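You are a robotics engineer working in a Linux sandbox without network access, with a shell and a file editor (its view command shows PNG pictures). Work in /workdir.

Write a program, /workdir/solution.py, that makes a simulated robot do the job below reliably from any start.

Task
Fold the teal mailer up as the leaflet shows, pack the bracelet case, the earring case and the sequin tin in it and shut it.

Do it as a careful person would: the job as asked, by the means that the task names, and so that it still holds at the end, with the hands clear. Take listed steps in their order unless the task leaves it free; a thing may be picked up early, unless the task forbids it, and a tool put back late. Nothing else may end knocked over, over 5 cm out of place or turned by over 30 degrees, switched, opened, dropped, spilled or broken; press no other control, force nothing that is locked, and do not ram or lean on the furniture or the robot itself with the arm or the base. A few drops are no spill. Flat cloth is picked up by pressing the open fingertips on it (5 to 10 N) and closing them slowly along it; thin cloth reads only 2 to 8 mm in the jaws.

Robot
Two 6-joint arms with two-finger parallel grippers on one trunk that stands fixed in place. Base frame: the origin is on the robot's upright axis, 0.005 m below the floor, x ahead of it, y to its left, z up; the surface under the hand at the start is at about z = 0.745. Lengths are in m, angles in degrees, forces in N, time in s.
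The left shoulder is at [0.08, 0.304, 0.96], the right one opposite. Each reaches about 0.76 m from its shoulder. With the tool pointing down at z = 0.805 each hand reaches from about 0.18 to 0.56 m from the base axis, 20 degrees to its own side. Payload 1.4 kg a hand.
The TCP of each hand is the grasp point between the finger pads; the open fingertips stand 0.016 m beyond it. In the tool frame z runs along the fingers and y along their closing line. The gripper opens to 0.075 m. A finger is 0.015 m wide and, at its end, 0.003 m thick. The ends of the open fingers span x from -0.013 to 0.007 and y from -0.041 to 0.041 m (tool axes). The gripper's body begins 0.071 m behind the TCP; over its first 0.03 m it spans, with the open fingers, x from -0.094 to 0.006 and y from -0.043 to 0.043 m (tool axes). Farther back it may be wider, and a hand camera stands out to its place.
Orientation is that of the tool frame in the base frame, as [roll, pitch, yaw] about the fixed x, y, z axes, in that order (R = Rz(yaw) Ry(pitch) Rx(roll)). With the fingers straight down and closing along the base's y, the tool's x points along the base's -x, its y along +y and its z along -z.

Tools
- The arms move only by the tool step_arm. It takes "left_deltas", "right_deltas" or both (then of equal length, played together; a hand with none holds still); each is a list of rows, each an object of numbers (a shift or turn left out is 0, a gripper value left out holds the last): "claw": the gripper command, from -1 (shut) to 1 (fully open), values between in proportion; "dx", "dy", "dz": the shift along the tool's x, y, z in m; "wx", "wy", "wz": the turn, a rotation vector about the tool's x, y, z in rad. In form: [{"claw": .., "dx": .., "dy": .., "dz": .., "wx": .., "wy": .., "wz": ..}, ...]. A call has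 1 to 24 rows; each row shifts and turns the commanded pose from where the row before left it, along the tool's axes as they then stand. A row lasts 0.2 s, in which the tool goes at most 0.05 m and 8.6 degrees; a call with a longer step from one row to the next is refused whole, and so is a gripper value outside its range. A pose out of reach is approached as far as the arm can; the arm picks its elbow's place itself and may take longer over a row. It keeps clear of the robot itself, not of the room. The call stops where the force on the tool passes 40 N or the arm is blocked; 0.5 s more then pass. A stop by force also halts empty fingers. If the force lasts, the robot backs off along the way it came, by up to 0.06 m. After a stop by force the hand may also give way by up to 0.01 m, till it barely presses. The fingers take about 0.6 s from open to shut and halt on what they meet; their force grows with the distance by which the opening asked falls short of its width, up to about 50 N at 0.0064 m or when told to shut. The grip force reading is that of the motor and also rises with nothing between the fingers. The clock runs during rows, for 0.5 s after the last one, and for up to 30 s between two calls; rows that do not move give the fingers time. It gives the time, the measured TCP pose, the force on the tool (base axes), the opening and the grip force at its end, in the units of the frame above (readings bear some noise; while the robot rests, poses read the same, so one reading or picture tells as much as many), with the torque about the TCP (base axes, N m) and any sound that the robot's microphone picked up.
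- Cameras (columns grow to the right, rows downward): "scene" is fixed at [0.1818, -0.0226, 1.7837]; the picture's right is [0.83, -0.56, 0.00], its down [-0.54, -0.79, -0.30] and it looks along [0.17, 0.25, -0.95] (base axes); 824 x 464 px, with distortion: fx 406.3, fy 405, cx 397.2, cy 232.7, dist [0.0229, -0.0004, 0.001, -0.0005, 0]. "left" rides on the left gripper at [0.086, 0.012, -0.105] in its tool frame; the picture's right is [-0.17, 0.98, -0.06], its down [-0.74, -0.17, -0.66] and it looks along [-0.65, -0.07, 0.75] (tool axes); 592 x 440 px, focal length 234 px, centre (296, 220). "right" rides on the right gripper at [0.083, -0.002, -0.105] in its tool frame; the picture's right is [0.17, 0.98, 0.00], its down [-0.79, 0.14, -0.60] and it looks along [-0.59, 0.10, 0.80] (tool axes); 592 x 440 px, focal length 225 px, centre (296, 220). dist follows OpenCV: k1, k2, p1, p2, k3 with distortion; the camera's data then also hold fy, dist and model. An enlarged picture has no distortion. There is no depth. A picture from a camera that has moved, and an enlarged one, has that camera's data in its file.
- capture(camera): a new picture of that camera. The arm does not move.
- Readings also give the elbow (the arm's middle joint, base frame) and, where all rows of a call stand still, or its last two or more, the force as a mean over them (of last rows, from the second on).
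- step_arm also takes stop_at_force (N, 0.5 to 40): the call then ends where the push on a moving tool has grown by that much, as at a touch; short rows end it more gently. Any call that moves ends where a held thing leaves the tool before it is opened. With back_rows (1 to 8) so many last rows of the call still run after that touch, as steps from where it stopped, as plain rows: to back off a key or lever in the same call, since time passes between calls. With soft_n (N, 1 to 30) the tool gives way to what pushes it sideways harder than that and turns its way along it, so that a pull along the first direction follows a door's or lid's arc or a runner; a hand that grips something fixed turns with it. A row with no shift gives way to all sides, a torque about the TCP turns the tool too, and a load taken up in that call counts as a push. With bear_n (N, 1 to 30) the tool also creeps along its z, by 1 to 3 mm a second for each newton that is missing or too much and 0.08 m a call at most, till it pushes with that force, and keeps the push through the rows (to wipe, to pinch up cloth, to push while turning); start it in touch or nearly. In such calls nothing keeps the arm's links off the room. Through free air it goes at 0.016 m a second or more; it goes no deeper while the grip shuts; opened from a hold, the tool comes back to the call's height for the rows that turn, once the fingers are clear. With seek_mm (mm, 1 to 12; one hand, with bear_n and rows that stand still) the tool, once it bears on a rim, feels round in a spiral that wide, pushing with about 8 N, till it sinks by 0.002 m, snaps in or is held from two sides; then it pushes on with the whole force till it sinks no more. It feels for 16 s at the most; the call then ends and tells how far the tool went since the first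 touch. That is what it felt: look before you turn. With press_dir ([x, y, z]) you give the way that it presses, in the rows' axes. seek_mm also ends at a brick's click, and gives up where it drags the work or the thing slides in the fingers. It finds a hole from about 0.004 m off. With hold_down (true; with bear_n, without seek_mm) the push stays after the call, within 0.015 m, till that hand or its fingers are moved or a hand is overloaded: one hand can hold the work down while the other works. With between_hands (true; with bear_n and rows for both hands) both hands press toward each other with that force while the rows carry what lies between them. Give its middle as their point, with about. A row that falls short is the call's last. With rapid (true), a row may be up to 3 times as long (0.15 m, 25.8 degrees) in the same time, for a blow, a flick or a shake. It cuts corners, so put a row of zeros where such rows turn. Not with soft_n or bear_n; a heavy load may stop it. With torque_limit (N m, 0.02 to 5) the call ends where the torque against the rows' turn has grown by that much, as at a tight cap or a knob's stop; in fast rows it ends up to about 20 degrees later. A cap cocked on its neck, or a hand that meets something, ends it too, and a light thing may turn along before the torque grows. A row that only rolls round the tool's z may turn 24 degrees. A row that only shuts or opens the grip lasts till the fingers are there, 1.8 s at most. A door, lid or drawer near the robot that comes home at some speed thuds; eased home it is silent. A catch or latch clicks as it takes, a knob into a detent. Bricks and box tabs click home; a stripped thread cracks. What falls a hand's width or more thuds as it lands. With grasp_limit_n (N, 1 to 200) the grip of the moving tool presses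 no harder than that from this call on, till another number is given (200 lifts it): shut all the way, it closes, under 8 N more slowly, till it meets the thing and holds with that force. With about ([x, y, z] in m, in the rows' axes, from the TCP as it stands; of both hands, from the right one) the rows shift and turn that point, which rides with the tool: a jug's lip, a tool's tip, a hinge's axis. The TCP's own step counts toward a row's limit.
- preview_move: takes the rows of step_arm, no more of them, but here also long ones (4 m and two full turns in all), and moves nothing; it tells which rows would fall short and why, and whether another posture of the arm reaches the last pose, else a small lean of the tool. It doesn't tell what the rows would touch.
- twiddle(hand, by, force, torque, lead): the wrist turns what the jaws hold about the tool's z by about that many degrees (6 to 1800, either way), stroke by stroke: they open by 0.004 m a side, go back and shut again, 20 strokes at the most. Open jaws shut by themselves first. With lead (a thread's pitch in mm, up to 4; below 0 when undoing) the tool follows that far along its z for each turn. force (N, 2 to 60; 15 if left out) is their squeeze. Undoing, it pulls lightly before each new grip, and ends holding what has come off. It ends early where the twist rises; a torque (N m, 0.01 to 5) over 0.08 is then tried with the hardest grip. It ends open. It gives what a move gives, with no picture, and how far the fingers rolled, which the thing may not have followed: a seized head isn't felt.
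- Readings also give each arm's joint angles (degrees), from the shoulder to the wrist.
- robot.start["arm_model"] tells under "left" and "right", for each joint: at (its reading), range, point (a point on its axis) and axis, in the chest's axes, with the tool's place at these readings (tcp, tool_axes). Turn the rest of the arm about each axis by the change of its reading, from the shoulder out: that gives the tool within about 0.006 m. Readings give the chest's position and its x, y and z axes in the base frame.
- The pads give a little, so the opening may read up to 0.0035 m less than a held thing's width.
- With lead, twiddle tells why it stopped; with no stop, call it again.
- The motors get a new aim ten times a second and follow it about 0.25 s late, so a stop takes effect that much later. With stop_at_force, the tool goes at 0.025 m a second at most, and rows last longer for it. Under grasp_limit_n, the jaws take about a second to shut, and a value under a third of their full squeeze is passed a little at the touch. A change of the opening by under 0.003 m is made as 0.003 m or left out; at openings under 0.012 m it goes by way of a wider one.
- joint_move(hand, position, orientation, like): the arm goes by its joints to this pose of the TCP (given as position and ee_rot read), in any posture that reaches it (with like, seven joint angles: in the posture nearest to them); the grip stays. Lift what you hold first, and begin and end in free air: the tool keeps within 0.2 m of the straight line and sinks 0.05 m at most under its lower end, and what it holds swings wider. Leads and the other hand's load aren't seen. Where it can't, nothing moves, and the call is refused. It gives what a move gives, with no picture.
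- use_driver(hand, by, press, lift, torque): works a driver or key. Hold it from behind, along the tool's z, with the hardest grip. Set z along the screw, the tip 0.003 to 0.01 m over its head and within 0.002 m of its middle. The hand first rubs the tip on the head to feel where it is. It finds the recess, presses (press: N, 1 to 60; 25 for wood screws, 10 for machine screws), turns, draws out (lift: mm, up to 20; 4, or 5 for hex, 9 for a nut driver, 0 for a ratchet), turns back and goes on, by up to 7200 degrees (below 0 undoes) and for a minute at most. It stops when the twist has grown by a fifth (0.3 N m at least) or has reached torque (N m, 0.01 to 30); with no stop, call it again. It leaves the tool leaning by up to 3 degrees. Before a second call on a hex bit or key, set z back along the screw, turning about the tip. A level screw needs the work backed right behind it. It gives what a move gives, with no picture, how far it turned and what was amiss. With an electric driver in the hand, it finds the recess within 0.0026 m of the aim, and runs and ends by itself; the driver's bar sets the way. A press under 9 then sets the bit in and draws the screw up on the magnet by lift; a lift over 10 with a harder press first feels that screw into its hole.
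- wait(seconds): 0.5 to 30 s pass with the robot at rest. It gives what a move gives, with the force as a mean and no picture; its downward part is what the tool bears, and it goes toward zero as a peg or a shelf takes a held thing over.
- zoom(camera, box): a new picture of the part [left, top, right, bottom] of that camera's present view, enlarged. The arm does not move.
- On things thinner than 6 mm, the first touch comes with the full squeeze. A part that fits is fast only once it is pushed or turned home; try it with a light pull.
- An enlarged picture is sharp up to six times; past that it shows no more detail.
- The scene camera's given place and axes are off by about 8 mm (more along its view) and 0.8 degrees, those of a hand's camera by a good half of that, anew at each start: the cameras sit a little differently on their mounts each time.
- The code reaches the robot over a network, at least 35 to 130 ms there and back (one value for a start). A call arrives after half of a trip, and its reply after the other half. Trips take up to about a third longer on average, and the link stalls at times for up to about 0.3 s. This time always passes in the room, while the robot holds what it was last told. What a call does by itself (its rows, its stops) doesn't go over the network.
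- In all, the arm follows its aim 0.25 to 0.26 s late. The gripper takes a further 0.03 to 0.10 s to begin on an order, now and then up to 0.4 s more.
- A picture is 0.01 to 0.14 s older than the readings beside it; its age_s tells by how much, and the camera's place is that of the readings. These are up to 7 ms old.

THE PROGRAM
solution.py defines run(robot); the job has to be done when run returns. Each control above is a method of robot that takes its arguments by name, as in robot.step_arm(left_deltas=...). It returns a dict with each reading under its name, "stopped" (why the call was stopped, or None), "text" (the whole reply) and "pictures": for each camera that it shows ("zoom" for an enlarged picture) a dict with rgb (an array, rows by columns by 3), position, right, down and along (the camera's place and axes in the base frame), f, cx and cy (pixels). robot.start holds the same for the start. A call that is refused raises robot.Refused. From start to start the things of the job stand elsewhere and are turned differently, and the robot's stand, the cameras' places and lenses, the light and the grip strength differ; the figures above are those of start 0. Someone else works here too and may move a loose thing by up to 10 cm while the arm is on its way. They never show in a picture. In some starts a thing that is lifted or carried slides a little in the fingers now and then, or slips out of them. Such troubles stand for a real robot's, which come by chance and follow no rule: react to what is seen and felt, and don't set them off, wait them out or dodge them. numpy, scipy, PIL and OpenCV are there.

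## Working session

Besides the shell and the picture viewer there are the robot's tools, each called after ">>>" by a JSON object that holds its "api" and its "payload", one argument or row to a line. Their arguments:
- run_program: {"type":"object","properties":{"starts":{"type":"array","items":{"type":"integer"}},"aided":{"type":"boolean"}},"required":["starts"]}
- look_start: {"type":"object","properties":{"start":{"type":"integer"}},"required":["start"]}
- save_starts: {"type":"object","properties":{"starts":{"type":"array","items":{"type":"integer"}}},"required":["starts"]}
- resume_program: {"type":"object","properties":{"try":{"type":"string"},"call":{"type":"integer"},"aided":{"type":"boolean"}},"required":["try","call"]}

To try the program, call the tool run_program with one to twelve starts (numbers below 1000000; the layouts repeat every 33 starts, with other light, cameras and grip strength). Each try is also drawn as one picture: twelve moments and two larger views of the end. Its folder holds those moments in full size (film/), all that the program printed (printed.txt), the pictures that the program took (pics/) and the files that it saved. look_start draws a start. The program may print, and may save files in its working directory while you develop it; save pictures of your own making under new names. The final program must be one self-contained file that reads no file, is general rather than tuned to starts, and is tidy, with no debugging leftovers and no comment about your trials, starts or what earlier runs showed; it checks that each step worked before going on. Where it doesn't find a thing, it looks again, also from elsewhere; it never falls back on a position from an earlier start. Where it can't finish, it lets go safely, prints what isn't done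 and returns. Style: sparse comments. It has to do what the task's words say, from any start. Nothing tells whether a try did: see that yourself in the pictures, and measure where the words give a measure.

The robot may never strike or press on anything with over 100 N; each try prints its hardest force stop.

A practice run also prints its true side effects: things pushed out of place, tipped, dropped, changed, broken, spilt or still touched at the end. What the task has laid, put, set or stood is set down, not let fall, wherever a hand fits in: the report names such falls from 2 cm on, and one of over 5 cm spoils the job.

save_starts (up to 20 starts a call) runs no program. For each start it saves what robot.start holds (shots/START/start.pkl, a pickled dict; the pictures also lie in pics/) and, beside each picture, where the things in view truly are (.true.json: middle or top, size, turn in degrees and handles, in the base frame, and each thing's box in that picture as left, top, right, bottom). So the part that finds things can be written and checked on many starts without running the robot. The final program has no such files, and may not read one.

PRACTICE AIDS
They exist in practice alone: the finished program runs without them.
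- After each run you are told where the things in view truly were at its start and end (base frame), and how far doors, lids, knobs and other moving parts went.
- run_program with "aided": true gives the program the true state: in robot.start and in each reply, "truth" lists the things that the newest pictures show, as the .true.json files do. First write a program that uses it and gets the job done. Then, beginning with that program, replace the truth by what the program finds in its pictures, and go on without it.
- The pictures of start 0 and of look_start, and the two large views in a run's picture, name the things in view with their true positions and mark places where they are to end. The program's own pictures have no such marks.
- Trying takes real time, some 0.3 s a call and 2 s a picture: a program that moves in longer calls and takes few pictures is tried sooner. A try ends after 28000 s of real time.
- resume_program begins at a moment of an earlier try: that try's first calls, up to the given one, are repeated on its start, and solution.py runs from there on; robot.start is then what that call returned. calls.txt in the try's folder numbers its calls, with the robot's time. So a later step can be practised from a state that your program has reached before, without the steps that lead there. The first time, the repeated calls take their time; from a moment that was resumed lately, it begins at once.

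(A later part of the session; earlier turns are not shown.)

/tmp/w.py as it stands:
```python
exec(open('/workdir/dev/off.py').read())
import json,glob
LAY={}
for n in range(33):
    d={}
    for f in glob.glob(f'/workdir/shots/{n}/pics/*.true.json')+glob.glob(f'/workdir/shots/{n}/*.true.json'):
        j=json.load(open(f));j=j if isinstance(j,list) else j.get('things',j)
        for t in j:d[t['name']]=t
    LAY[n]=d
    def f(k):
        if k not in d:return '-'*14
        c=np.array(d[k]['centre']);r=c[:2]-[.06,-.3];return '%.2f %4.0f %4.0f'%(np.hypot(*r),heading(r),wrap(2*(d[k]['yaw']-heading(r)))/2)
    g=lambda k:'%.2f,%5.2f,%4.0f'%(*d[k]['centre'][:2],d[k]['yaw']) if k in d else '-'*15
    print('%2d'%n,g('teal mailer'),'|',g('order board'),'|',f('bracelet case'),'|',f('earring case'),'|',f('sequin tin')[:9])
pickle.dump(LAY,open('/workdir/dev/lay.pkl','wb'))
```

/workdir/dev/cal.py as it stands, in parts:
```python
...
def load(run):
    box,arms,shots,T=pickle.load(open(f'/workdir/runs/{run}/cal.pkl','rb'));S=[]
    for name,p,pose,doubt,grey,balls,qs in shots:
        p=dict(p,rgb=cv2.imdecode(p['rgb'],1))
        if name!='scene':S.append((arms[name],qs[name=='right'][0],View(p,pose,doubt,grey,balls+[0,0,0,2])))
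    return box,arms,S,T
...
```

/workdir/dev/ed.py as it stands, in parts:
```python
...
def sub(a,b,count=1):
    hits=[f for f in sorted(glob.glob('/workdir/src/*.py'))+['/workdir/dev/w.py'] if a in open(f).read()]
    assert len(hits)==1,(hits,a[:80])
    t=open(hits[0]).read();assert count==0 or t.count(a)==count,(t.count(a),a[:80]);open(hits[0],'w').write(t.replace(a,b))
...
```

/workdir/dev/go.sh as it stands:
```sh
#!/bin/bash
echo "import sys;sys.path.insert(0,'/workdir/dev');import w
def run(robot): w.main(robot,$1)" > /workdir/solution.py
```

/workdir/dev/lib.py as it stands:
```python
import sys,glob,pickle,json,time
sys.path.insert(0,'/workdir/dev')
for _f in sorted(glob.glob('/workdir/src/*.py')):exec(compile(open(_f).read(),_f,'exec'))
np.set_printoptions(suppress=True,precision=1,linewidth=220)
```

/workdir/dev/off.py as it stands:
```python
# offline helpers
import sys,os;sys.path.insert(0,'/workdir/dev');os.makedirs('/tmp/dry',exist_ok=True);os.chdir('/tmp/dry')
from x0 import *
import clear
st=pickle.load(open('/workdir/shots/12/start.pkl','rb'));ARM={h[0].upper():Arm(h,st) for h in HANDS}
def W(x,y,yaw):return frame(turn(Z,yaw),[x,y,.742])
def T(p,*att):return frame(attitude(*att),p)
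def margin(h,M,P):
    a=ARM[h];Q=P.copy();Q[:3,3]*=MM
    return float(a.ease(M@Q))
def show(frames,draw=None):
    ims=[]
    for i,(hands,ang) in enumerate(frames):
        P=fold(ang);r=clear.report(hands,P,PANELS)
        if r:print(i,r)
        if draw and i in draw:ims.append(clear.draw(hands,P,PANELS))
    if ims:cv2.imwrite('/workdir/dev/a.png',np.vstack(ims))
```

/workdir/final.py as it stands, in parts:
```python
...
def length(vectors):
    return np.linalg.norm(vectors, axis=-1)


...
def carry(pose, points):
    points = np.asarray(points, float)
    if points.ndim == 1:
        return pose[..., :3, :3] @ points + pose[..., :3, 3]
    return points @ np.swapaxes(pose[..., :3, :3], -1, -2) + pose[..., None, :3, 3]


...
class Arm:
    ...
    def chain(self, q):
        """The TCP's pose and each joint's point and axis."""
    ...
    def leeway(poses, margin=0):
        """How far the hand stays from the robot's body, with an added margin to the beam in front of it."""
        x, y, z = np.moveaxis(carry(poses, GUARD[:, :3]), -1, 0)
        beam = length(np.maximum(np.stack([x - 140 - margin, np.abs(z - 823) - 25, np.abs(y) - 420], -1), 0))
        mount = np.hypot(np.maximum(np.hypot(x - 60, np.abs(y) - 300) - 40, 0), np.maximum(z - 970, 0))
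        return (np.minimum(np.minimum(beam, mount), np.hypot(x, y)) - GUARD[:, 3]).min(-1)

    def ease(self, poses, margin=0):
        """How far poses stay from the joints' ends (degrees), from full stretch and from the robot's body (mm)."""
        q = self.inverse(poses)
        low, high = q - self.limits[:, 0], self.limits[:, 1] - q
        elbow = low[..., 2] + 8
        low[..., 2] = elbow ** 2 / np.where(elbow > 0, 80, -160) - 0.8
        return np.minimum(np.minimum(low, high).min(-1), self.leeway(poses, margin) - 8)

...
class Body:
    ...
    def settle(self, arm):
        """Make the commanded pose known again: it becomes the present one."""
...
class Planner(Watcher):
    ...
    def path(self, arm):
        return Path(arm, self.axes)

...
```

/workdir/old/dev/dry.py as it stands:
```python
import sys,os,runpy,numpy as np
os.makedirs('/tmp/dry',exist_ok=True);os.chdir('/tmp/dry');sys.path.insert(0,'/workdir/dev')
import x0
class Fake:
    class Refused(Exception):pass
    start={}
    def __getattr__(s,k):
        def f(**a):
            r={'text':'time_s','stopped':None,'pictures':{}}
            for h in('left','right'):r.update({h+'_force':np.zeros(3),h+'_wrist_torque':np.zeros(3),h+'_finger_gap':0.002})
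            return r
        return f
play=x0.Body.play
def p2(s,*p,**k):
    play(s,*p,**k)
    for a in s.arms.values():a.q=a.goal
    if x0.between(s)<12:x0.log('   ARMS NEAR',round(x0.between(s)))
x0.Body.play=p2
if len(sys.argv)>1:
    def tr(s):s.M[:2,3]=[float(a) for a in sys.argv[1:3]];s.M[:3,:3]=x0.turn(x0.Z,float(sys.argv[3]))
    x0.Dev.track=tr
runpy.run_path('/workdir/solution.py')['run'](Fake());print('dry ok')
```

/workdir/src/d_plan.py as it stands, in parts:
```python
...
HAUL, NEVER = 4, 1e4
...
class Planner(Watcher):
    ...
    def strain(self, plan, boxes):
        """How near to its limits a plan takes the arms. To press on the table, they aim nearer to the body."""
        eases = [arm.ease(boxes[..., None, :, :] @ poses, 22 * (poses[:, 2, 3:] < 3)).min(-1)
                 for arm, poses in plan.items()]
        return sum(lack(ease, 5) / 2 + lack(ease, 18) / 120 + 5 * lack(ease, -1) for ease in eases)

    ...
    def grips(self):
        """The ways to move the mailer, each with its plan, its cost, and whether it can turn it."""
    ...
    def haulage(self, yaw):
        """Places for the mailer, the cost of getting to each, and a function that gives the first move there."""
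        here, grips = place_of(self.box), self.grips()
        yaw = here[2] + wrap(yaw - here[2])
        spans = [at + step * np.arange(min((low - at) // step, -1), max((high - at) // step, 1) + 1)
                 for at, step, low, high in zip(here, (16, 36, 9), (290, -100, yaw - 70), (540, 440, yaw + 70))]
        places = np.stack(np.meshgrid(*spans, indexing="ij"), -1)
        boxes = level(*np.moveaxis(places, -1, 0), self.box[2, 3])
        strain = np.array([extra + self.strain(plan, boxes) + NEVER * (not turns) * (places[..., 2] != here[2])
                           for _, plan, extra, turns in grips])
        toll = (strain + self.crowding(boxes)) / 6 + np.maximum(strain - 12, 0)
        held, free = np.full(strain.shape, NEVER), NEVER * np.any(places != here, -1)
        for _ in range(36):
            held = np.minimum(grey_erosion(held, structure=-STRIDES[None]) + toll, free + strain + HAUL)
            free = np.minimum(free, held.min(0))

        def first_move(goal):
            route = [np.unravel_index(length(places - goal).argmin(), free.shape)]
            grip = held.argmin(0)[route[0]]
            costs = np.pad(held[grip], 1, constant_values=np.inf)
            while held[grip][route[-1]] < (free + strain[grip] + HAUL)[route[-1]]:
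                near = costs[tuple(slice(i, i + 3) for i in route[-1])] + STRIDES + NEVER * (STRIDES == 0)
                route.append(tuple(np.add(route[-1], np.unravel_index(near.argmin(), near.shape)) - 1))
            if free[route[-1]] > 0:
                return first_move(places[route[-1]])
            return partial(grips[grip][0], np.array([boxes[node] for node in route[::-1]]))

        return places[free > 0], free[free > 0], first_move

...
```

```bash
cd /workdir && sed -n 160,425p src/a_arm.py; grep -n "short" runs/129_start44/log.txt | head -20; grep -n "short" runs/129_start44/calls.txt | head
```

```text
                 [-44, 0, -122, 38], [-44, 0, -178, 55], [98, 5, -131, 27], [25, 0, -135, 14], [55, 0, -135, 14]])
RADII = np.r_[FINGER[:, 3], FINGER[:, 3], PALM[:, 3], 42, 55, [42] * 4, [45] * 3]


class Arm:
    """Kinematics of one arm, as read from its motors and as it truly stands."""

    def __init__(self, name, start):
        model = start["arm_model"][name]
        chest = np.array(start["chest position"])
        self.name, self.sign = name, SIGN[name]
        self.home = np.array(model["at"])[JOINTS]
        self.limits = np.array(model["range"], float)[JOINTS] + [3, -3]
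        self.limits[2, 0] = 22
        self.points = METRE * (np.array(model["point"])[JOINTS] + chest)
        self.axes = unit(np.array(model["axis"])[JOINTS])
        self.tool = frame(spin(rotvec(np.array(model["tool_axes"]).T)), METRE * (model["tcp"] + chest))
        self.home_shape = self.shape(self.tool @ TIP)
        self.sense = np.sign(self.shape(self.chain(self.home + 0.5)[0] @ TIP) - self.home_shape)
        self.offset = np.zeros(6)
        self.sag = np.array([0, -1.43, 0, -1.15, 0, 0]) / METRE
        read = Rotation.from_euler("xyz", start[name + "_ee_rot"], degrees=True).as_matrix()
        read = frame(read, METRE * np.array(start[name + "_position"]))
        self.eye = invert(read @ TIP) @ camera_pose(start["pictures"][name])
        self.q, self.goal = self.home.copy(), self.home.copy()
        self.slack, self.load = np.zeros(6), np.zeros(9)
        self.command, self.gap = self.tool.copy(), OPEN

    def chain(self, q):
        """The TCP's pose and each joint's point and axis."""
        pose, points, axes = frame(origin=np.zeros(q.shape[:-1] + (3,))), [], []
        for i, (point, axis) in enumerate(zip(self.points, self.axes)):
            points.append(carry(pose, point))
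            axes.append(pose[..., :3, :3] @ axis)
            pose = pose @ about(point, turn(axis, q[..., i] - self.home[i]))
        return pose @ self.tool, np.stack(points, -2), np.stack(axes, -2)

    def tip(self, q=None):
        """The true pose of the point between the fingertips."""
        q = self.q if q is None else q
        _, points, axes = self.chain(q)
        lever = points[..., 5:, :] - points
        droop = self.sag * (axes[..., 0] * lever[..., 1] - axes[..., 1] * lever[..., 0])
        return self.chain(q + self.offset + droop)[0] @ TIP

    def balls(self, q, gap):
        """The middles of the balls that stand for the whole arm."""
        pose, points, axes = self.chain(q + self.offset)
        finger = FINGER[:, :3] + gap / 2 * Y
        hand = carry(pose @ TIP, np.vstack([finger, finger * [1, -1, 1], PALM[:, :3]]))
        shoulder, elbow, wrist = (points[..., i:i + 1, :] for i in (1, 2, 3))
        outward = axes[..., 4:5, :] * np.sign(self.axes[4] @ (self.points[4] - self.points[0]))
        motor = carry(pose @ TIP, [WRIST]) + 55 * outward
        share = np.arange(5)[:, None] / 4
        return np.concatenate([hand, motor, wrist + share * (elbow - wrist),
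                               elbow + share[1:4] * (shoulder - elbow)], -2)

    def bearing(self, point):
        return heading(point - self.points[0])

    def shape(self, poses):
        """The six angles of the links for these fingertip poses. The elbow's is negative beyond full stretch."""
        upper, fore = length(np.diff(self.points[1:4], axis=0))
        reach = carry(poses, WRIST) - self.points[0]
        base = np.arctan2(reach[..., 1], reach[..., 0])
        out = np.stack([np.cos(base), np.sin(base), 0 * base], -1)
        aside = np.cross(Z, out)
        x, y, z = np.moveaxis(poses[..., :3, :3], -1, 0)
        pitch = np.arctan2((z * out).sum(-1), -z[..., 2])
        shoulder = self.points[1] - self.points[0]
        ahead = (reach * out).sum(-1) - length(shoulder[:2]) - WRIST_LINK * np.sin(pitch)
        above = reach[..., 2] - shoulder[2] + WRIST_LINK * np.cos(pitch)
        stretch = (ahead ** 2 + above ** 2 - upper ** 2 - fore ** 2) / (2 * upper * fore)
        elbow, beyond = np.arccos(np.clip(stretch, -1, 1)), np.arccosh(np.maximum(stretch, 1))
        rise = np.arctan2(above, ahead) + np.arctan2(fore * np.sin(elbow), upper + fore * np.cos(elbow))
        x, y, z = ((axis * aside).sum(-1) for axis in (x, y, z))
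        angles = [base, rise, elbow - beyond, rise - elbow - pitch, np.arcsin(z.clip(-1, 1)), np.arctan2(x, y)]
        return np.degrees(np.stack(angles, -1))

    def inverse(self, poses):
        return self.home + self.sense * (self.shape(poses) - self.home_shape) - self.offset

    def eased(self, pose):
        """The pose, leant about the fingertips as far as it takes to bring it within reach."""
        aside = unit(np.cross(Z, pose[:3, 3] - self.points[0]))
        leans = np.arange(-20, 21)
        poses = frame(turn(aside, leans) @ pose[:3, :3], pose[:3, 3])
        return poses[np.argmax(np.minimum(self.ease(poses), 0) - np.abs(leans) / 4)]

    def solve(self, pose):
        """Joint readings at which the fingertips truly have this pose, or nearly so at a joint's end."""
        if self.ease(pose) < 0:
            pose = self.eased(pose)
            if self.ease(pose) < -8:
                raise Trouble(f"the {self.name} hand cannot reach {pose[:3, 3].round().tolist()}")
        q = wanted = self.inverse(pose)
        for _ in range(2):
            q = q + wanted - self.inverse(self.tip(q))
        return np.clip(q, *self.limits.T)

    @staticmethod
    def leeway(poses, margin=0):
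        """How far the hand stays from the robot's body, with an added margin to the beam in front of it."""
        x, y, z = np.moveaxis(carry(poses, GUARD[:, :3]), -1, 0)
        beam = length(np.maximum(np.stack([x - 140 - margin, np.abs(z - 823) - 25, np.abs(y) - 420], -1), 0))
        mount = np.hypot(np.maximum(np.hypot(x - 60, np.abs(y) - 300) - 40, 0), np.maximum(z - 970, 0))
        return (np.minimum(np.minimum(beam, mount), np.hypot(x, y)) - GUARD[:, 3]).min(-1)

    def ease(self, poses, margin=0):
        """How far poses stay from the joints' ends (degrees), from full stretch and from the robot's body (mm)."""
        q = self.inverse(poses)
        low, high = q - self.limits[:, 0], self.limits[:, 1] - q
        elbow = low[..., 2] + 8
        low[..., 2] = elbow ** 2 / np.where(elbow > 0, 80, -160) - 0.8
        return np.minimum(np.minimum(low, high).min(-1), self.leeway(poses, margin) - 8)

    def take_up(self, motion):
        """Note against which side of its friction each joint has to be driven."""
        self.slack = np.clip(self.slack + motion / 0.12, -1, 1)

    def order(self, q, load):
        """The pose to command so that the soft joints settle at q.

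        The load is the force to exert, followed by a learnt lead for each joint.
        """
        self.take_up(q - self.goal)
        self.goal, self.load = q, load
        now, points, axes = self.chain(q)
        torque = np.cross(axes, (now @ TIP)[:3, 3] - points) @ load[:3]
        margin = np.array([2.5, 2.5, 6, 2.5, 2.5, 2.5])
        aims = q + np.outer(np.linspace(1, 0, 9), PLAY * self.slack + torque / STIFFNESS + load[3:])
        poses = self.chain(np.clip(aims, self.limits[:, 0] - margin, self.limits[:, 1] + margin))[0]
        return poses[np.argmax(np.minimum(self.leeway(poses @ TIP), 0))]

    def row(self, pose, gap):
        step = invert(self.command) @ pose
        self.command, self.gap = pose, gap
        values = np.r_[step[:3, 3] / METRE, rotvec(step[:3, :3]), np.clip(2 * gap / OPEN - 1, -1, 1)]
        return dict(zip(("dx", "dy", "dz", "wx", "wy", "wz", "claw"), values.round(8).tolist()))


class Path:
    """Planned rows of one arm, each as joint readings, load and opening. Its aims are given in some axes."""

    def __init__(self, arm, axes=np.eye(4)):
        self.arm, self.axes, self.rows = arm, axes, []
        self.q, self.load, self.gap = arm.goal, arm.load, arm.gap

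    @property
    def pose(self):
        return placed(invert(self.axes), self.arm.tip(self.q))

    def add(self, postures, force=None, gap=None, relax=False):
        load = np.zeros(9) if relax else self.load.copy()
        if force is not None:
            load[:3] = self.axes[:3, :3] @ force
        gap = self.gap if gap is None else gap
        for i, q in enumerate(postures, 1):
            self.rows.append((q, self.load + (load - self.load) * i / len(postures), gap))
        self.q, self.load, self.gap = postures[-1], load, gap
        return self

    def line(self, pose, step=20, rows=1, **options):
        begin = self.pose
        count = max(rows, int(np.ceil(max(apart(begin, pose) / [step, 7.5]))))
        poses = [placed(self.axes, blend(begin, pose, i / count)) for i in range(1, count + 1)]
        return self.add([self.arm.solve(pose) for pose in poses], **options)

    def shift(self, x=0.0, y=0.0, z=0.0, **options):
        return self.line(moved(self.pose, x, y, z), **options)

    def back(self, distance, **options):
        return self.line(backed(self.pose, distance), **options)

    def stay(self, rows=1, **options):
        return self.add([self.q] * rows, **options)

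    def jaws(self, gap):
        """Stand still till the jaws have this opening or meet something."""
        return self.stay().stay(2, gap=gap)

    def unload(self, rows=3):
        """Stop pushing, where the hand has really got to."""
        return self.add(list(np.linspace(self.q, self.arm.q, rows + 1)[1:]), relax=True)

    def swing(self, end, gap=None):
        """Go by the joints, through free air."""
        marks = self.arm.tip(np.linspace(self.q, end, 7))
        spans = np.array([apart(a, b) for a, b in zip(marks, marks[1:])]) / [32, 6.8]
        count = max(1, int(np.ceil(6 * spans.max())))
        return self.add(list(np.linspace(self.q, end, count + 1)[1:]), gap=gap, relax=True)


class Body:
    """Both arms, and the calls that move them."""

    def __init__(self, robot):
        self.robot = robot
        self.arms = {name: Arm(name, robot.start) for name in SIGN}
        self.left, self.right = self.arms["left"], self.arms["right"]
        self.reply = robot.start
        self.clicked = False
        self.settle(self.left)
        self.settle(self.right)

    def other(self, arm):
        return self.left if arm is self.right else self.right

    def opening(self, arm):
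        return METRE * self.reply[arm.name + "_finger_gap"]

    def note(self, reply):
        self.reply = reply
        self.clicked |= "click" in reply["text"]
        for name, arm in self.arms.items():
            arm.q = np.array(reply[name + "_joint angles"])[JOINTS]

    def settle(self, arm):
        """Make the commanded pose known again: it becomes the present one."""
        pose = arm.chain(arm.q)[0]
        angles = Rotation.from_matrix(pose[:3, :3]).as_euler("xyz", degrees=True)
        with suppress(self.robot.Refused):
            self.note(self.robot.joint_move(hand=arm.name, position=(pose[:3, 3] / METRE).tolist(),
                                            orientation=angles.tolist()))
        arm.command, arm.goal = pose, arm.q.copy()
        arm.slack, arm.load = np.zeros(6), np.zeros(9)

    def play(self, path, **options):
        arm, rows = path.arm, []
        for q, load, gap in path.rows:
            begin, end = arm.command, arm.order(q, load)
            parts = int(max(apart(begin, end) / [49, 8.5])) + 1
            rows += [arm.row(blend(begin, end, k / parts), gap) for k in range(1, parts + 1)]
        for first in range(0, len(rows), 24):
            try:
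                self.note(self.robot.step_arm(**{arm.name + "_deltas": rows[first:first + 24]}, **options))
                fault = self.reply["stopped"] or "out of reach" in self.reply["text"] and "an arm fell short"
            except self.robot.Refused as refusal:
                fault = str(refusal)
            if fault:
                self.settle(self.left)
                self.settle(self.right)
                raise (Slipped if "left the tool" in fault else Trouble)(fault)

    def steer(self, path, within=3.0, tries=2, gain=0.8, **options):
        """Play the path, then lead each joint by what it lags behind. Gives the distance still missing."""
        arm = path.arm
        for _ in range(tries):
            self.play(path, **options)
            arm.load = np.r_[arm.load[:3], np.clip(arm.load[3:] + gain * (arm.goal - arm.q), -LEAD, LEAD)]
            arm.take_up(arm.goal - arm.q)
            miss = apart(arm.tip(), arm.tip(arm.goal))[0]
            if miss < within:
                break
            path = Path(arm).stay()
        return miss
42:  #120 !! right hand out of reach, approached as far as the arm can: row 5 (row 5: the arm would meet the robot's body; short by 0.006 m and 0.0 degrees)
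43:  TROUBLE Trouble('an arm fell short') play:402<play:13<take_front:387<tow:397<station:307
50:  #137 !! right hand out of reach, approached as far as the arm can: row 4 (row 4: the arm would meet the robot's body; short by 0.005 m and 0.0 degrees)
51:  TROUBLE Trouble('an arm fell short') play:402<play:13<take_front:387<tow:397<station:307
58:  #155 !! right hand out of reach, approached as far as the arm can: row 4 (row 4: the arm would meet the robot's body; short by 0.004 m and 0.0 degrees)
59:  TROUBLE Trouble('an arm fell short') play:402<play:13<take_front:387<tow:397<station:307
66:  #172 !! right hand out of reach, approached as far as the arm can: row 4 (row 4: the arm would meet the robot's body; short by 0.006 m and 0.0 degrees)
67:  TROUBLE Trouble('an arm fell short') play:402<play:13<take_front:387<tow:397<station:307
74:  #189 !! right hand out of reach, approached as far as the arm can: row 5 (row 5: the arm would meet the robot's body; short by 0.007 m and 0.0 degrees)
75:  TROUBLE Trouble('an arm fell short') play:402<play:13<take_front:387<tow:397<station:307
82:  #206 !! right hand out of reach, approached as far as the arm can: row 4 (row 4: the arm would meet the robot's body; short by 0.006 m and 0.0 degrees)
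83:  TROUBLE Trouble('an arm fell short') play:402<play:13<take_front:387<tow:397<station:307
90:  #223 !! right hand out of reach, approached as far as the arm can: row 5 (row 5: the arm would meet the robot's body; short by 0.007 m and 0.0 degrees)
91:  TROUBLE Trouble('an arm fell short') play:402<play:13<take_front:387<tow:397<station:307
```

```bash
cd /workdir && sed -n 34,110p runs/129_start44/log.txt | cut -c1-260; sed -n 143,160p src/a_arm.py
```

```text
  #104 330,224,738 y-39 F=20 Ri=24 |455,0.93 e-1,1,-1
  station 2 r l,90,25,38
  #107 330,224,738 y-39 |433,0.90 e-4,-1,-0 L-4
   probe -4.0: +4.4 f14 dz3.9 Fz28
  #114 329,223,738 y-39 T=17 |442,0.90 e-2,0,-0 B+4 L-4
[6] raise the back wall #114 t=225 real=444
  station 21092>6 R373,186,4
  #118 329,223,738 y-39 F=20 Ri=24 |465,0.90 e-1,3,-0
  #120 !! right hand out of reach, approached as far as the arm can: row 5 (row 5: the arm would meet the robot's body; short by 0.006 m and 0.0 degrees)
  TROUBLE Trouble('an arm fell short') play:402<play:13<take_front:387<tow:397<station:307
  #127 329,223,738 y-39 Li=23 T=17 |333,0.89 e-0,-1,-0
  #131 329,223,738 y-39 F=20 Li=23 T=17 |629,0.93 e-0,-1,-0
  thing earring case [ 0.3 -0.3 -2.1]
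  thing bracelet case [0.5 0.8 0.4]
  station 21006>8 R358,147,-4
  #135 329,223,738 y-39 F=20 Ri=24 |464,0.90 e-2,5,-0
  #137 !! right hand out of reach, approached as far as the arm can: row 4 (row 4: the arm would meet the robot's body; short by 0.005 m and 0.0 degrees)
  TROUBLE Trouble('an arm fell short') play:402<play:13<take_front:387<tow:397<station:307
  #144 329,223,738 y-39 Li=23 T=17 |334,0.90 e-0,0,-0
  #148 329,223,738 y-39 F=20 Li=23 T=17 |634,0.93 e-0,-0,-0
  thing earring case [ 0.3 -0.3 -2.1]
  thing bracelet case [0.5 1.  0.2]
  station 21009>10 R358,148,-4
  #152 329,223,738 y-39 F=20 Ri=24 |461,0.90 e0,5,-0
  #155 !! right hand out of reach, approached as far as the arm can: row 4 (row 4: the arm would meet the robot's body; short by 0.004 m and 0.0 degrees)
  TROUBLE Trouble('an arm fell short') play:402<play:13<take_front:387<tow:397<station:307
  #162 329,223,738 y-39 Li=23 T=17 |334,0.89 e-0,0,-0
  #166 329,223,738 y-39 F=20 Li=23 T=17 |637,0.93 e-0,-0,-0
  thing earring case [ 0.4 -0.3 -1.8]
  thing bracelet case [0.4 0.9 0.6]
  station 20794>12 R375,184,4
  #170 329,223,738 y-39 F=20 Ri=24 |461,0.90 e-1,5,-0
  #172 !! right hand out of reach, approached as far as the arm can: row 4 (row 4: the arm would meet the robot's body; short by 0.006 m and 0.0 degrees)
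  TROUBLE Trouble('an arm fell short') play:402<play:13<take_front:387<tow:397<station:307
  #179 329,223,738 y-39 Li=23 T=17 |334,0.89 e-0,0,-0
  #183 329,223,738 y-39 F=20 Li=23 T=17 |641,0.93 e0,-0,-0
  thing earring case [ 0.3 -0.3 -2.1]
  thing bracelet case [0.5 1.  0.2]
  station 20633>14 R375,184,4
  #187 329,223,738 y-39 F=20 Ri=24 |463,0.90 e-1,6,-0
  #189 !! right hand out of reach, approached as far as the arm can: row 5 (row 5: the arm would meet the robot's body; short by 0.007 m and 0.0 degrees)
  TROUBLE Trouble('an arm fell short') play:402<play:13<take_front:387<tow:397<station:307
  #196 330,223,738 y-39 Li=23 T=17 |335,0.89 e-1,0,-0
  #200 330,223,738 y-39 F=20 Li=23 T=17 |639,0.93 e-1,-1,-0
  thing earring case [ 0.3 -0.3 -2.1]
  thing bracelet case [0.3 0.9 0.2]
  station 20904>16 R358,148,-4
  #204 330,223,738 y-39 F=20 Ri=24 |466,0.90 e-2,4,-0
  #206 !! right hand out of reach, approached as far as the arm can: row 4 (row 4: the arm would meet the robot's body; short by 0.006 m and 0.0 degrees)
  TROUBLE Trouble('an arm fell short') play:402<play:13<take_front:387<tow:397<station:307
  #213 330,223,738 y-39 Li=23 T=17 |335,0.89 e-1,0,-0
  #217 330,223,738 y-39 F=20 Li=23 T=17 |634,0.93 e-1,-1,-0
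  thing earring case [ 0.3 -0.3 -1.9]
  thing bracelet case [0.4 0.8 0.4]
  station 20833>18 R358,148,-4
  #221 330,223,738 y-39 F=20 Ri=24 |460,0.90 e-2,4,-0
  #223 !! right hand out of reach, approached as far as the arm can: row 5 (row 5: the arm would meet the robot's body; short by 0.007 m and 0.0 degrees)
  TROUBLE Trouble('an arm fell short') play:402<play:13<take_front:387<tow:397<station:307
  #230 330,223,738 y-39 Li=23 T=17 |334,0.89 e-1,0,-0
  #234 330,223,738 y-39 F=20 Li=23 T=17 |640,0.93 e-0,-0,-0
  thing earring case [ 0.3 -0.3 -2.1]
  thing bracelet case [0.4 1.1 0.3]
  station 20493>20 R375,184,4
  #238 330,223,738 y-39 F=20 Ri=24 |461,0.90 e-2,5,-0
  #247 362,201,738 y6 F=22 Ri=24 T=17 |497,0.91 e-1,-1,-0
  station 14 l l
  #253 362,201,738 y6 F=22 Li=23 T=17 |590,0.91 e-1,2,-0 F+5
  #276 363,200,738 y5 B=47 F=22 L=1 T=20 |357,0.88 e1,-3,0 F+5
  #287 !! the right forearm leant on something, up to 5 N
  #288 !! the right forearm leant on something, up to 6 N
  #289 !! the right forearm leant on something, up to 6 N
  #293 !! the right forearm leant on something, up to 8 N
  #299 362,201,738 y6 B=92 F=22 L=-9 Lbe=-39 Rbe=-39 T=20 |434,0.90 e1,5,0 Rbe+13
[7] raise the front wall #299 t=588 real=956
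  station 634>6 R456,131,-58
  #302 362,201,738 y6 B=92 F=22 L=-9 Ri=24 |427,0.89 e-2,3,0
  #310 449,144,738 y-54 B=87 F=21 L=-10 Rbe=-36 Ri=24 |494,0.94 e-1,5,-0

# --------------------------------------------------------------------- arm

JOINTS = [0, 1, 3, 4, 5, 6]
TIP = frame(origin=(-1, 0, 16))
OPEN, NARROW = 75.0, 3.0
WRIST, WRIST_LINK = np.array([-43.0, 0, -182]), 74.0
PLAY = np.array([0.28, 0.7, 0.65, 0.5, 0.48, 0.4])
STIFFNESS = np.radians([80, 80, 85, 14, 11, 11]) * METRE
LEAD = np.array([6, 6, 6, 14, 14, 8])
# Balls as x, y, z and radius: those that the robot keeps off its body, then the hand's real shape.
GUARD = np.array([[-4, 36, -20, 40], [-4, -36, -20, 40], [-7, 48, -72, 44], [-7, -48, -72, 44],
                  [-80, 49, -79, 43], [-80, -49, -79, 43], [-52, 0, -135, 61], [-44, 0, -217, 55],
                  [89, 5, -137, 38]])
FINGER = np.array([[0, 2, -4, 5], [-3, 3, -15, 8], [-8, 5, -28, 12], [-4, 9, -45, 12], [-28, 8, -45, 12],
                   [-6, 14, -68, 17], [-35, 14, -65, 16], [-58, 14, -66, 16], [-82, 14, -73, 16]])
PALM = np.array([[-15, 28, -92, 21], [-15, -28, -92, 21], [-75, 28, -92, 21], [-75, -28, -92, 21],
                 [-44, 0, -122, 38], [-44, 0, -178, 55], [98, 5, -131, 27], [25, 0, -135, 14], [55, 0, -135, 14]])
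```

```bash
cd /workdir && sed -n 116,122p runs/129_start44/calls.txt | cut -c1-300; grep -n "^ *#\?11[6-9]\|^ *#\?12[0-1]" runs/129_start44/trace.txt | head; cat dev/jl.py | head -30; ls dev | head -100
```

```text
116 237.8 s step_arm
117 237.8 s capture
118 237.9 s zoom
119 239.3 s step_arm
120 240.9 s step_arm
121 241.6 s joint_move
122 242.4 s joint_move
116:#116 329,223,738 y-39 F=20 Ri=24
117:#117 329,223,738 y-39 F=20 Ri=24
118:#118 329,223,738 y-39 F=20 Ri=24
119:#119 329,223,738 y-39 F=20 Ri=24
120:#120 329,223,738 y-39 F=20 Ri=24
121:#121 329,223,738 y-39 F=20 Ri=24
"""jl.py run a b: tip pose (mailer axes), lag, per call"""
import sys,glob,os;sys.path.insert(0,'/workdir/dev');os.chdir('/tmp');from w import *
d=f'/workdir/runs/{sys.argv[1]}/';lo,hi=map(int,sys.argv[2:4])
D=[pickle.load(open(f,'rb')) for f in sorted(glob.glob(d+'ck*.pkl'))];D=[x for x in D if x[0]<=lo][-1][2]
L=pickle.load(open([f for f in sorted(glob.glob(d+'look_*.pkl')) if int(f[-8:-4])>lo][0],'rb'));AX=L['prior'][0]@np.diag([SIGN[L['side']],1,1,1.]);o=[];last=None
for l in open(d+'joints.txt'):
    n,a,fn,goal,q,*_=json.loads(l)
    if lo<=n<=hi:
        A=D['arms'][a];p,g=(carry(invert(AX),A.tip(np.array(x))[:3,3]) for x in(q,goal));o.append((f'\n{fn} {a[0]} ' if (fn,a)!=last else '')+f'#{n} %d,%d,%d(%d,%d,%d)'%(*np.round(p),*np.round(p-g)));last=fn,a
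print(' '.join(o))
__pycache__
a.png
all.sh
an2.py
an3.py
an4.py
an5.py
an6.py
an7.py
an8.py
b.png
bd.py
build.sh
cal.pkl
cal.py
clear.py
clr.py
clut.py
col.py
d.sh
dd.sh
devkit.py
dry.py
e1.py
e2.py
e3.py
e4.py
ed.py
ex.py
ex2.py
f1.py
f2.py
f3.py
f4.py
geo.py
go.sh
hist.py
items.py
jl.py
jumps.py
kin.py
l.sh
lag.py
lags.py
last.sh
lay.pkl
lib.py
lib0.py
lib1.py
m0.png
m1.png
m2.png
mont.py
off.py
probe.py
rect.png
rect.py
riv.py
rp.sh
s.py
s_move.py
st.sh
summ.py
t1.py
t2.py
t3.py
t4.py
t5.py
ta.py
top.py
tr.sh
tt.py
tv.py
v2.py
vis.py
vs.py
vs2.py
vt.py
vx.py
w.py
why.py
win.sh
x0.py
x1.py
x2.py
```

```bash
cd /workdir && cat dev/w.py | head -20; grep "^\[12[0-1],\|^\[119,\|^\[24[0-2]," runs/129_start44/joints.txt | cut -c1-400; cat > /tmp/g1.py <<'E'
import sys,glob,os;sys.path.insert(0,'/workdir/dev');os.chdir('/tmp');from w import *
d='/workdir/runs/129_start44/'
D=pickle.load(open(d+'ck06.pkl','rb'))[2]
for l in open(d+'joints.txt'):
    n,a,fn,goal,q,*_=json.loads(l)
    if n in (116,119,120,137,155,239,240,241,242):
        A=D['arms'][a];goal=np.array(goal);q=np.array(q)
        P=A.chain(goal)[0]@TIP
        x,y,z=carry(P,GUARD[:,:3]).T
        beam = length(np.maximum(np.stack([x - 140, np.abs(z - 823) - 25, np.abs(y) - 420], -1), 0))
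        mount = np.hypot(np.maximum(np.hypot(x - 60, np.abs(y) - 300) - 40, 0), np.maximum(z - 970, 0))
        print(n,fn,a,'tip',P[:3,3].round(),'goal',goal.round(),'ease',A.ease(A.tip(goal)).round(1),'leeway',A.leeway(P).round(1), A.leeway(A.chain(q)[0]@TIP).round(1))
        print('   beam',(beam-GUARD[:,3]).round(),'mount',(mount-GUARD[:,3]).round(), 'pts',A.chain(goal)[1].round().tolist())
E
python3 /tmp/g1.py
```

```text
"""Development wrapper: logging, truth, dumps, checkpoints."""
import os,traceback
exec(open('/workdir/dev/lib.py').read())
from devkit import log,Spy,truthline
LONG={'front':'front wall','back':'back wall','lid':'lid','tuck':'tuck flap'}
for _s in SIGN:
    for k,v in {'front ear':'front ear','back ear':'back ear','outer':'outer wall','top':'wall top','inner':'inner wall','wing':'lid wing'}.items():LONG[f'{_s} {k}']=f'{_s} {v}'
from devkit import SHORT
JL=open('joints.txt','w')
class Dev(Job):
    TRUTH=False;DUMP=True;STOP=True;TRACE=();CAM='zoom'
    def play(s,path,**k):
        super().play(path,**k);fn=[f.name for f in traceback.extract_stack()];a=path.arm
        print(json.dumps([s.robot.n,a.name,[f for f in fn if f not in('play','steer','follow')][-1]]+[np.round(x,2).tolist() for x in(a.goal,a.q,a.slack,a.load,path.rows[-1][0]-path.rows[max(-2,-len(path.rows))][0],s.reply[a.name+'_force'])]),file=JL,flush=True)
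        if set(fn)&set(s.TRACE) and 'travel' not in fn:
            a=path.arm
            T={}
            for c in s.CAM.split():
                if c=='zoom':Job.scene_view(s,carry(s.box,skin(s.angles)))
                else:s.robot.capture(camera={'own':a.name,'other':s.other(a).name}.get(c,c))
[119, "right", "take_front", [57.26, 30.36, 125.18, -9.99, 93.73, 97.55], [57.3, 30.4, 125.4, -10.4, 93.7, 97.7], [-1.0, 1.0, -1.0, -1.0, -0.93, -0.18], [0.0, 0.0, 0.0, 0.0, 0.0, 0.0, 0.0, 0.0, 0.0], [-0.16, 1.84, -1.26, -0.16, -0.11, -0.07], [-2.8, -3.3, 2.9]]
[240, "right", "take_front", [57.17, 30.82, 125.48, -11.61, 93.72, 97.36], [57.2, 31.0, 125.6, -12.0, 93.6, 97.2], [-1.0, 1.0, -1.0, -1.0, -1.0, -1.0], [0.0, 0.0, 0.0, -0.35, 0.18, -0.1, -0.09, -0.38, -0.36], [0.0, 0.0, 0.0, 0.0, 0.0, 0.0], [-1.7, -2.3, 1.3]]
[241, "right", "take_front", [56.8, 38.54, 120.35, -14.26, 93.51, 97.06], [56.2, 38.1, 119.5, -14.1, 92.1, 97.0], [-1.0, 1.0, -1.0, -1.0, -1.0, -1.0], [0.0, 0.0, 0.0, -0.37, 0.03, -0.19, 0.22, -0.28, -0.23], [-0.07, 1.53, -1.1, -0.44, -0.04, -0.06], [-0.2, -1.1, 2.3]]
[242, "right", "clamp", [56.49, 37.63, 114.95, -7.99, 93.33, 96.81], [56.1, 37.2, 114.2, -9.1, 92.1, 96.7], [-1.0, -1.0, -1.0, 1.0, -1.0, -1.0], [0.0, 0.0, 0.0, -0.37, 0.03, -0.19, 0.22, -0.28, -0.23], [0.0, 0.0, 0.0, 0.0, 0.0, 0.0], [-1.5, -0.6, 0.0]]
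116 travel right tip [277.  98. 793.] goal [ 58.  27. 128. -10.  94.  98.] ease 17.3 leeway 27.5 25.6
   beam [113.  74. 102.  46. 156.  99.  77.  96.  28.] mount [221. 225. 221. 233. 296. 275. 261. 226. 148.] pts [[60.0, -300.0, 919.0], [71.0, -283.0, 960.0], [134.0, -183.0, 1196.0], [220.0, -48.0, 1001.0], [260.0, 15.0, 963.0], [256.0, 4.0, 912.0]]
119 take_front right tip [283. 104. 780.] goal [ 57.  30. 125. -10.  94.  98.] ease 14.0 leeway 19.2 18.8
   beam [119.  81. 106.  52. 160. 105.  79.  92.  19.] mount [222. 224. 222. 232. 296. 283. 259. 237. 146.] pts [[60.0, -300.0, 919.0], [71.0, -283.0, 960.0], [143.0, -171.0, 1188.0], [227.0, -40.0, 990.0], [268.0, 23.0, 951.0], [263.0, 11.0, 899.0]]
239 take_front right tip [285. 105. 779.] goal [ 57.  31. 125. -12.  94.  97.] ease 12.9 leeway 17.9 17.2
   beam [120.  84. 107.  54. 161. 107.  79.  90.  18.] mount [223. 224. 222. 231. 296. 285. 259. 236. 146.] pts [[60.0, -300.0, 919.0], [71.0, -283.0, 960.0], [144.0, -170.0, 1187.0], [227.0, -41.0, 986.0], [268.0, 22.0, 949.0], [263.0, 11.0, 897.0]]
240 take_front right tip [285. 105. 779.] goal [ 57.  31. 125. -12.  94.  97.] ease 12.9 leeway 17.9 16.6
   beam [120.  84. 107.  54. 161. 107.  79.  90.  18.] mount [223. 224. 222. 231. 296. 285. 259. 236. 146.] pts [[60.0, -300.0, 919.0], [71.0, -283.0, 960.0], [144.0, -170.0, 1187.0], [227.0, -41.0, 986.0], [268.0, 22.0, 949.0], [263.0, 11.0, 897.0]]
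241 take_front right tip [298. 121. 752.] goal [ 57.  39. 120. -14.  94.  97.] ease 8.1 leeway 9.6 18.1
   beam [133. 103. 119.  68. 173. 120.  87.  82.  10.] mount [224. 222. 222. 226. 296. 300. 255. 256. 139.] pts [[60.0, -300.0, 919.0], [71.0, -283.0, 960.0], [161.0, -146.0, 1166.0], [240.0, -25.0, 960.0], [281.0, 38.0, 922.0], [276.0, 27.0, 870.0]]
242 clamp right tip [310. 136. 772.] goal [ 56.  38. 115.  -8.  93.  97.] ease 18.2 leeway 30.0 39.8
   beam [145. 109. 131.  79. 185. 132. 102. 103.  30.] mount [227. 220. 224. 223. 297. 297. 252. 260. 135.] pts [[60.0, -300.0, 919.0], [71.0, -283.0, 960.0], [160.0, -149.0, 1169.0], [252.0, -10.0, 979.0], [293.0, 52.0, 942.0], [288.0, 41.0, 890.0]]
```

```bash
cd /workdir && cat dev/ed.py && grep -n "leeway" src/*.py dev/w.py dev/dry.py dev/lib.py | cut -c1-160; grep -n "def report" -A12 dev/w.py | cut -c1-240
```

```text
import glob
def sub(a,b,count=1):
    hits=[f for f in sorted(glob.glob('/workdir/src/*.py'))+['/workdir/dev/w.py'] if a in open(f).read()]
    assert len(hits)==1,(hits,a[:80])
    t=open(hits[0]).read();assert count==0 or t.count(a)==count,(t.count(a),a[:80]);open(hits[0],'w').write(t.replace(a,b))
def method(name,new):
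    """replace a whole def"""
    import re
    for f in sorted(glob.glob('/workdir/src/*.py')):
        t=open(f).read();m=re.search(r'^( *)def '+name+r'\(',t,re.M)
        if m:
            e=re.compile(r'\n+(?= {0,%d}[^ \n])|\n*\Z'%len(m[1])).search(t,m.end());open(f,'w').write(t[:m.start()]+new.strip('\n')+t[e.start():]);return
    raise KeyError(name)
src/a_arm.py:261:    def leeway(poses, margin=0):
src/a_arm.py:274:        return np.minimum(np.minimum(low, high).min(-1), self.leeway(poses, margin) - 8)
src/a_arm.py:292:        return poses[np.argmax(np.minimum(self.leeway(poses @ TIP), 0))]
72:    def report_grip(s,arm,lean,width):
73-        P=invert(s.axes)@arm.tip();log('   probe %.1f: +%.1f f%.0f dz%.1f Fz%.0f'%(lean,s.opening(arm)-width,s.reply[arm.name+'_finger_force'],abs(P[2,1])*70,s.reply[arm.name+'_force'][2]))
74:    def report(s,staying,best,stages,arguments):
75-        f=lambda A:','.join(str(getattr(a,'name',[a])[0]) for a in A if np.ndim(a)==0 and not callable(a))
76-        if stages:log('  station %.0f>%.0f'%(staying,best),*[g.args[0].name[0].upper()+'%d,%d,%d'%tuple(place_of(g.args[-1][-1])) for g in stages])
77-        else:log('  station %.0f'%staying,s.side[0],f(arguments))
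78-    def station(s,plan,variants,home=HOME,**k):
79-        A=super().station(plan,variants,home,**k);P={a:placed(s.mirror,np.array(k)) for a,k in plan(*A).items()};B=s.box[None]
80-        c=[s.crowding(B)[0],s.strain(P,B)[0],s.risk(P,B)[0]]
81-        if sum(c)>10:
82-            card=cKDTree(carry(s.box,skin(s.angles)));W=[a.balls(a.inverse(s.box@p),40) for a,p in P.items()];o=''
83-            low=lambda n,x,t:f' {n}{x.min():.0f}@{[int(i) for i in np.unravel_index(x.argmin(),x.shape)]}' if x.min()<t else ''
84-            for (a,p),b in zip(P.items(),W):o+=' '+a.name[0]+':'+low('ease',a.ease(s.box@p),4)+low('room',clearance(s.room.obstacles,b,RADII),10)+low('card',clearance(card,b,RADII)[:,LINKS],7)+low('edge',s.room.depth((s.box@p)[:,:3,3])+9
85-            if len(W)==2:o+=low('arms',np.minimum(spacing(W[0],W[1][:1]),spacing(W[1][:1],W[0]))[:,LINKS],14)
86-            log('    crowd,strain,risk',np.int32(c),o)
```

```bash
cd /workdir && cat > /tmp/e.py <<'E'
exec(open('/workdir/dev/ed.py').read())
sub('''    @staticmethod
    def leeway(poses, margin=0):''','''    def leeway(self, poses, margin=0):''')
sub('''np.hypot(x, y)) - GUARD[:, 3]).min(-1)
''','''np.hypot(x, y)) - GUARD[:, 3]).min(-1) - self.berth
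''')
sub('''        self.command, self.gap = self.tool.copy(), OPEN
''','''        self.command, self.gap, self.berth = self.tool.copy(), OPEN, 0
''')
sub('''            if fault:
                self.settle(self.left)
''','''            if fault:
                if "robot's body" in self.reply["text"]:
                    arm.berth = min(arm.berth + 6, 12)
                self.settle(self.left)
''')
sub('''        strain = np.array([extra + self.strain(plan, boxes) + NEVER * (not turns) * (places[..., 2] != here[2])
                           for _, plan, extra, turns in grips])
''','''        strain = np.array([extra + 3 * self.failed.count(("grip", index)) + self.strain(plan, boxes)
                           + NEVER * (not turns) * (places[..., 2] != here[2])
                           for index, (_, plan, extra, turns) in enumerate(grips)])
''')
sub('''            return partial(grips[grip][0], np.array([boxes[node] for node in route[::-1]]))
''','''            self.chosen = "grip", grip
            return partial(grips[grip][0], np.array([boxes[node] for node in route[::-1]]))
''')
E
python3 /tmp/e.py && grep -n "ck\b\|pickle.load" dev/w.py | cut -c1-260; grep -n "STRIDES\|^HAUL\|NEVER" src/d_plan.py | head -4; grep -n "chosen" src/*.py dev/w.py dev/dry.py | cut -c1-140
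```

```text
2:import os,traceback
5:LONG={'front':'front wall','back':'back wall','lid':'lid','tuck':'tuck flap'}
7:    for k,v in {'front ear':'front ear','back ear':'back ear','outer':'outer wall','top':'wall top','inner':'inner wall','wing':'lid wing'}.items():LONG[f'{_s} {k}']=f'{_s} {v}'
13:        super().play(path,**k);fn=[f.name for f in traceback.extract_stack()];a=path.arm
14:        print(json.dumps([s.robot.n,a.name,[f for f in fn if f not in('play','steer','follow')][-1]]+[np.round(x,2).tolist() for x in(a.goal,a.q,a.slack,a.load,path.rows[-1][0]-path.rows[max(-2,-len(path.rows))][0],s.reply[a.name+'_force'])]),file=JL,flush=
69:    def pack(s,name):
70:        super().pack(name);t=s.robot.truth.get(name)
97:        log('  TROUBLE',repr(e),'<'.join(f'{f.name}:{f.lineno}' for f in traceback.extract_tb(e.__traceback__)[::-1][:5]));super().recover(h)
99:        r=s.robot;s.robot=None;s.seen,s.shots=[],[];pickle.dump((r.n,r.truth,s.__dict__),open(f'ck{s.step:02d}.pkl','wb'));s.robot=r
100:def main(robot,ck=None,until=99,cls=Dev,only=None,**flags):
102:    if ck:
103:        job=cls.__new__(cls);n,T,job.__dict__=pickle.load(open('/workdir/runs/'+ck,'rb'));job.robot=Spy(robot,n);job.robot.truth=T
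106:        if int(ck[:3])<111 and job.step>=14:job.step+=2
116:            log('FAIL',repr(e),'<'.join(f'{f.name}:{f.lineno}' for f in traceback.extract_tb(e.__traceback__)[::-1][:6]));ok=False
125:        n,k,A=pickle.load(f)
126:HAUL, NEVER = 4, 1e4
127:STRIDES = 0.2 * length(np.moveaxis(np.indices((3, 3, 3)) - 1, 0, -1) * [0.5, 1, 1])
255:                           + NEVER * (not turns) * (places[..., 2] != here[2])
258:        held, free = np.full(strain.shape, NEVER), NEVER * np.any(places != here, -1)
src/d_plan.py:149:        self.chosen, self.failed = None, []
src/d_plan.py:272:            self.chosen = "grip", grip
src/d_plan.py:299:            staying, self.chosen, _ = self.rate(plan, variants, home, place_of(self.box)[None])
src/d_plan.py:304:            _, self.side, *arguments = variants[self.chosen]
src/e_job.py:897:            self.failed.append(self.chosen)
dev/w.py:105:        for k,v in dict(packer=None,right_limit=-348,failed=[],chosen=None,seated=set(),closed=False,towable=job.step>2).items(
```

```bash
cd /workdir && sed -i "s/^        if int(ck\[:3\])<111 and job.step>=14:job.step+=2/        [a.__dict__.setdefault('berth',0) for a in job.arms.values()]\n&/" dev/w.py && bash dev/go.sh "ck='129_start44/ck06.pkl',until=7,STOP=False"
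```

```text
(no output)
```

>>> {"api": "resume_program", "payload": {
  "try": "129_start44",
  "call": 114,
  "aided": true
}}

```text
start 44: the program ran to its end; ended at 368 s after 81 calls; force stops 1, the hardest at 41 N; side effects: none; picture: runs/130_start44/film.png
truly, at the start (base frame, m): teal mailer middle [0.358, 0.213, 0.738], turned -69.0 degrees; bracelet case middle [0.398, -0.19, 0.754], turned 161.0 degrees; teal mailer inside top [0.362, 0.215, 0.74], turned -69.0 degrees; earring case middle [0.323, -0.123, 0.754], turned 38.0 degrees; sequin tin middle [0.265, -0.056, 0.754], turned 96.0 degrees; teal mailer back wall middle [0.445, 0.247, 0.738], turned to -0.0 degrees (shut 90.0, open 0.0); teal mailer left outer wall middle [0.312, 0.335, 0.738], turned to 0.0 degrees (shut 90.0, open 0.0); order board middle [0.338, -0.119, 0.741], turned -131.0 degrees; teal mailer left back ear middle [0.4, 0.36, 0.738], turned to 0.0 degrees (shut 90.0, open 0.0); teal mailer left wall top middle [0.299, 0.367, 0.738], turned to 0.0 degrees (shut 90.0, open 0.0); teal mailer right front ear middle [0.317, 0.066, 0.738], turned to -0.0 degrees (shut 90.0, open 0.0); teal mailer front wall middle [0.272, 0.18, 0.738], turned to 0.0 degrees (shut 90.0, open 0.0); teal mailer left front ear middle [0.229, 0.295, 0.738], turned to -0.0 degrees (shut 90.0, open 0.0); teal mailer left inner wall middle [0.287, 0.399, 0.738], turned to 0.0 degrees (shut 90.0, open 0.0); teal mailer lid middle [0.531, 0.28, 0.738], turned to -0.0 degrees (shut 90.0, open 0.0); teal mailer left lid wing middle [0.492, 0.383, 0.738], turned to 0.0 degrees (shut 90.0, open 0.0)
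truly, at the end (base frame, m): teal mailer middle [0.359, 0.161, 0.738], turned -2.0 degrees; bracelet case middle [0.398, -0.19, 0.754], turned 161.0 degrees; teal mailer inside top [0.359, 0.165, 0.74], turned -2.0 degrees; earring case middle [0.323, -0.123, 0.754], turned 38.0 degrees; sequin tin middle [0.265, -0.056, 0.754], turned 96.0 degrees; order board middle [0.338, -0.119, 0.741], turned -131.0 degrees; teal mailer tuck flap middle [0.361, 0.229, 0.947], turned to 20.4 degrees (shut 90.0, open 0.0); teal mailer left lid wing middle [0.251, 0.232, 0.862], turned to 0.3 degrees (shut 90.0, open 0.0); teal mailer lid middle [0.361, 0.228, 0.861], turned to -7.9 degrees (shut 90.0, open 0.0); teal mailer left back ear middle [0.245, 0.242, 0.769], turned to -36.8 degrees (shut 90.0, open 0.0); teal mailer right lid wing middle [0.472, 0.225, 0.862], turned to 0.1 degrees (shut 90.0, open 0.0); teal mailer back wall middle [0.361, 0.222, 0.77], turned to 91.0 degrees (shut 90.0, open 0.0); polishing cloth middle [0.534, 0.812, 0.754], its own corners [[0.588, 0.887, 0.737], [0.537, 0.896, 0.744], [0.508, 0.72, 0.737], [0.616, 0.797, 0.75]], 29% lying open; teal mailer right back ear middle [0.479, 0.234, 0.769], turned to -36.7 degrees (shut 90.0, open 0.0)
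truly, parts that move: teal mailer back wall turns from 90 (shut) to 0 (open) degrees: -0 at the start, -0 to 160.3 on the way, 91 at the end; teal mailer left outer wall turns from 90 (shut) to 0 (open) degrees: 0 at the start, 0 to 0.5 on the way, 0 at the end; teal mailer left back ear turns from 90 (shut) to 0 (open) degrees: 0 at the start, -74.9 to 0.3 on the way, -36.8 at the end; teal mailer left wall top turns from 90 (shut) to 0 (open) degrees: 0 at the start, 0 to 0.4 on the way, 0.4 at the end; teal mailer right front ear turns from 90 (shut) to 0 (open) degrees: -0 at the start, -0 to 0.1 on the way, 0.1 at the end; teal mailer front wall turns from 90 (shut) to 0 (open) degrees: 0 at the start, 0 to 50.2 on the way, 21.7 at the end; teal mailer left front ear turns from 90 (shut) to 0 (open) degrees: -0 at the start, -0 to -0 on the way, 0 at the end; teal mailer left inner wall turns from 90 (shut) to 0 (open) degrees: 0 at the start, -0.1 to 23.2 on the way, 23.1 at the end
While trying to raise the back wall: an arm fell short.
```

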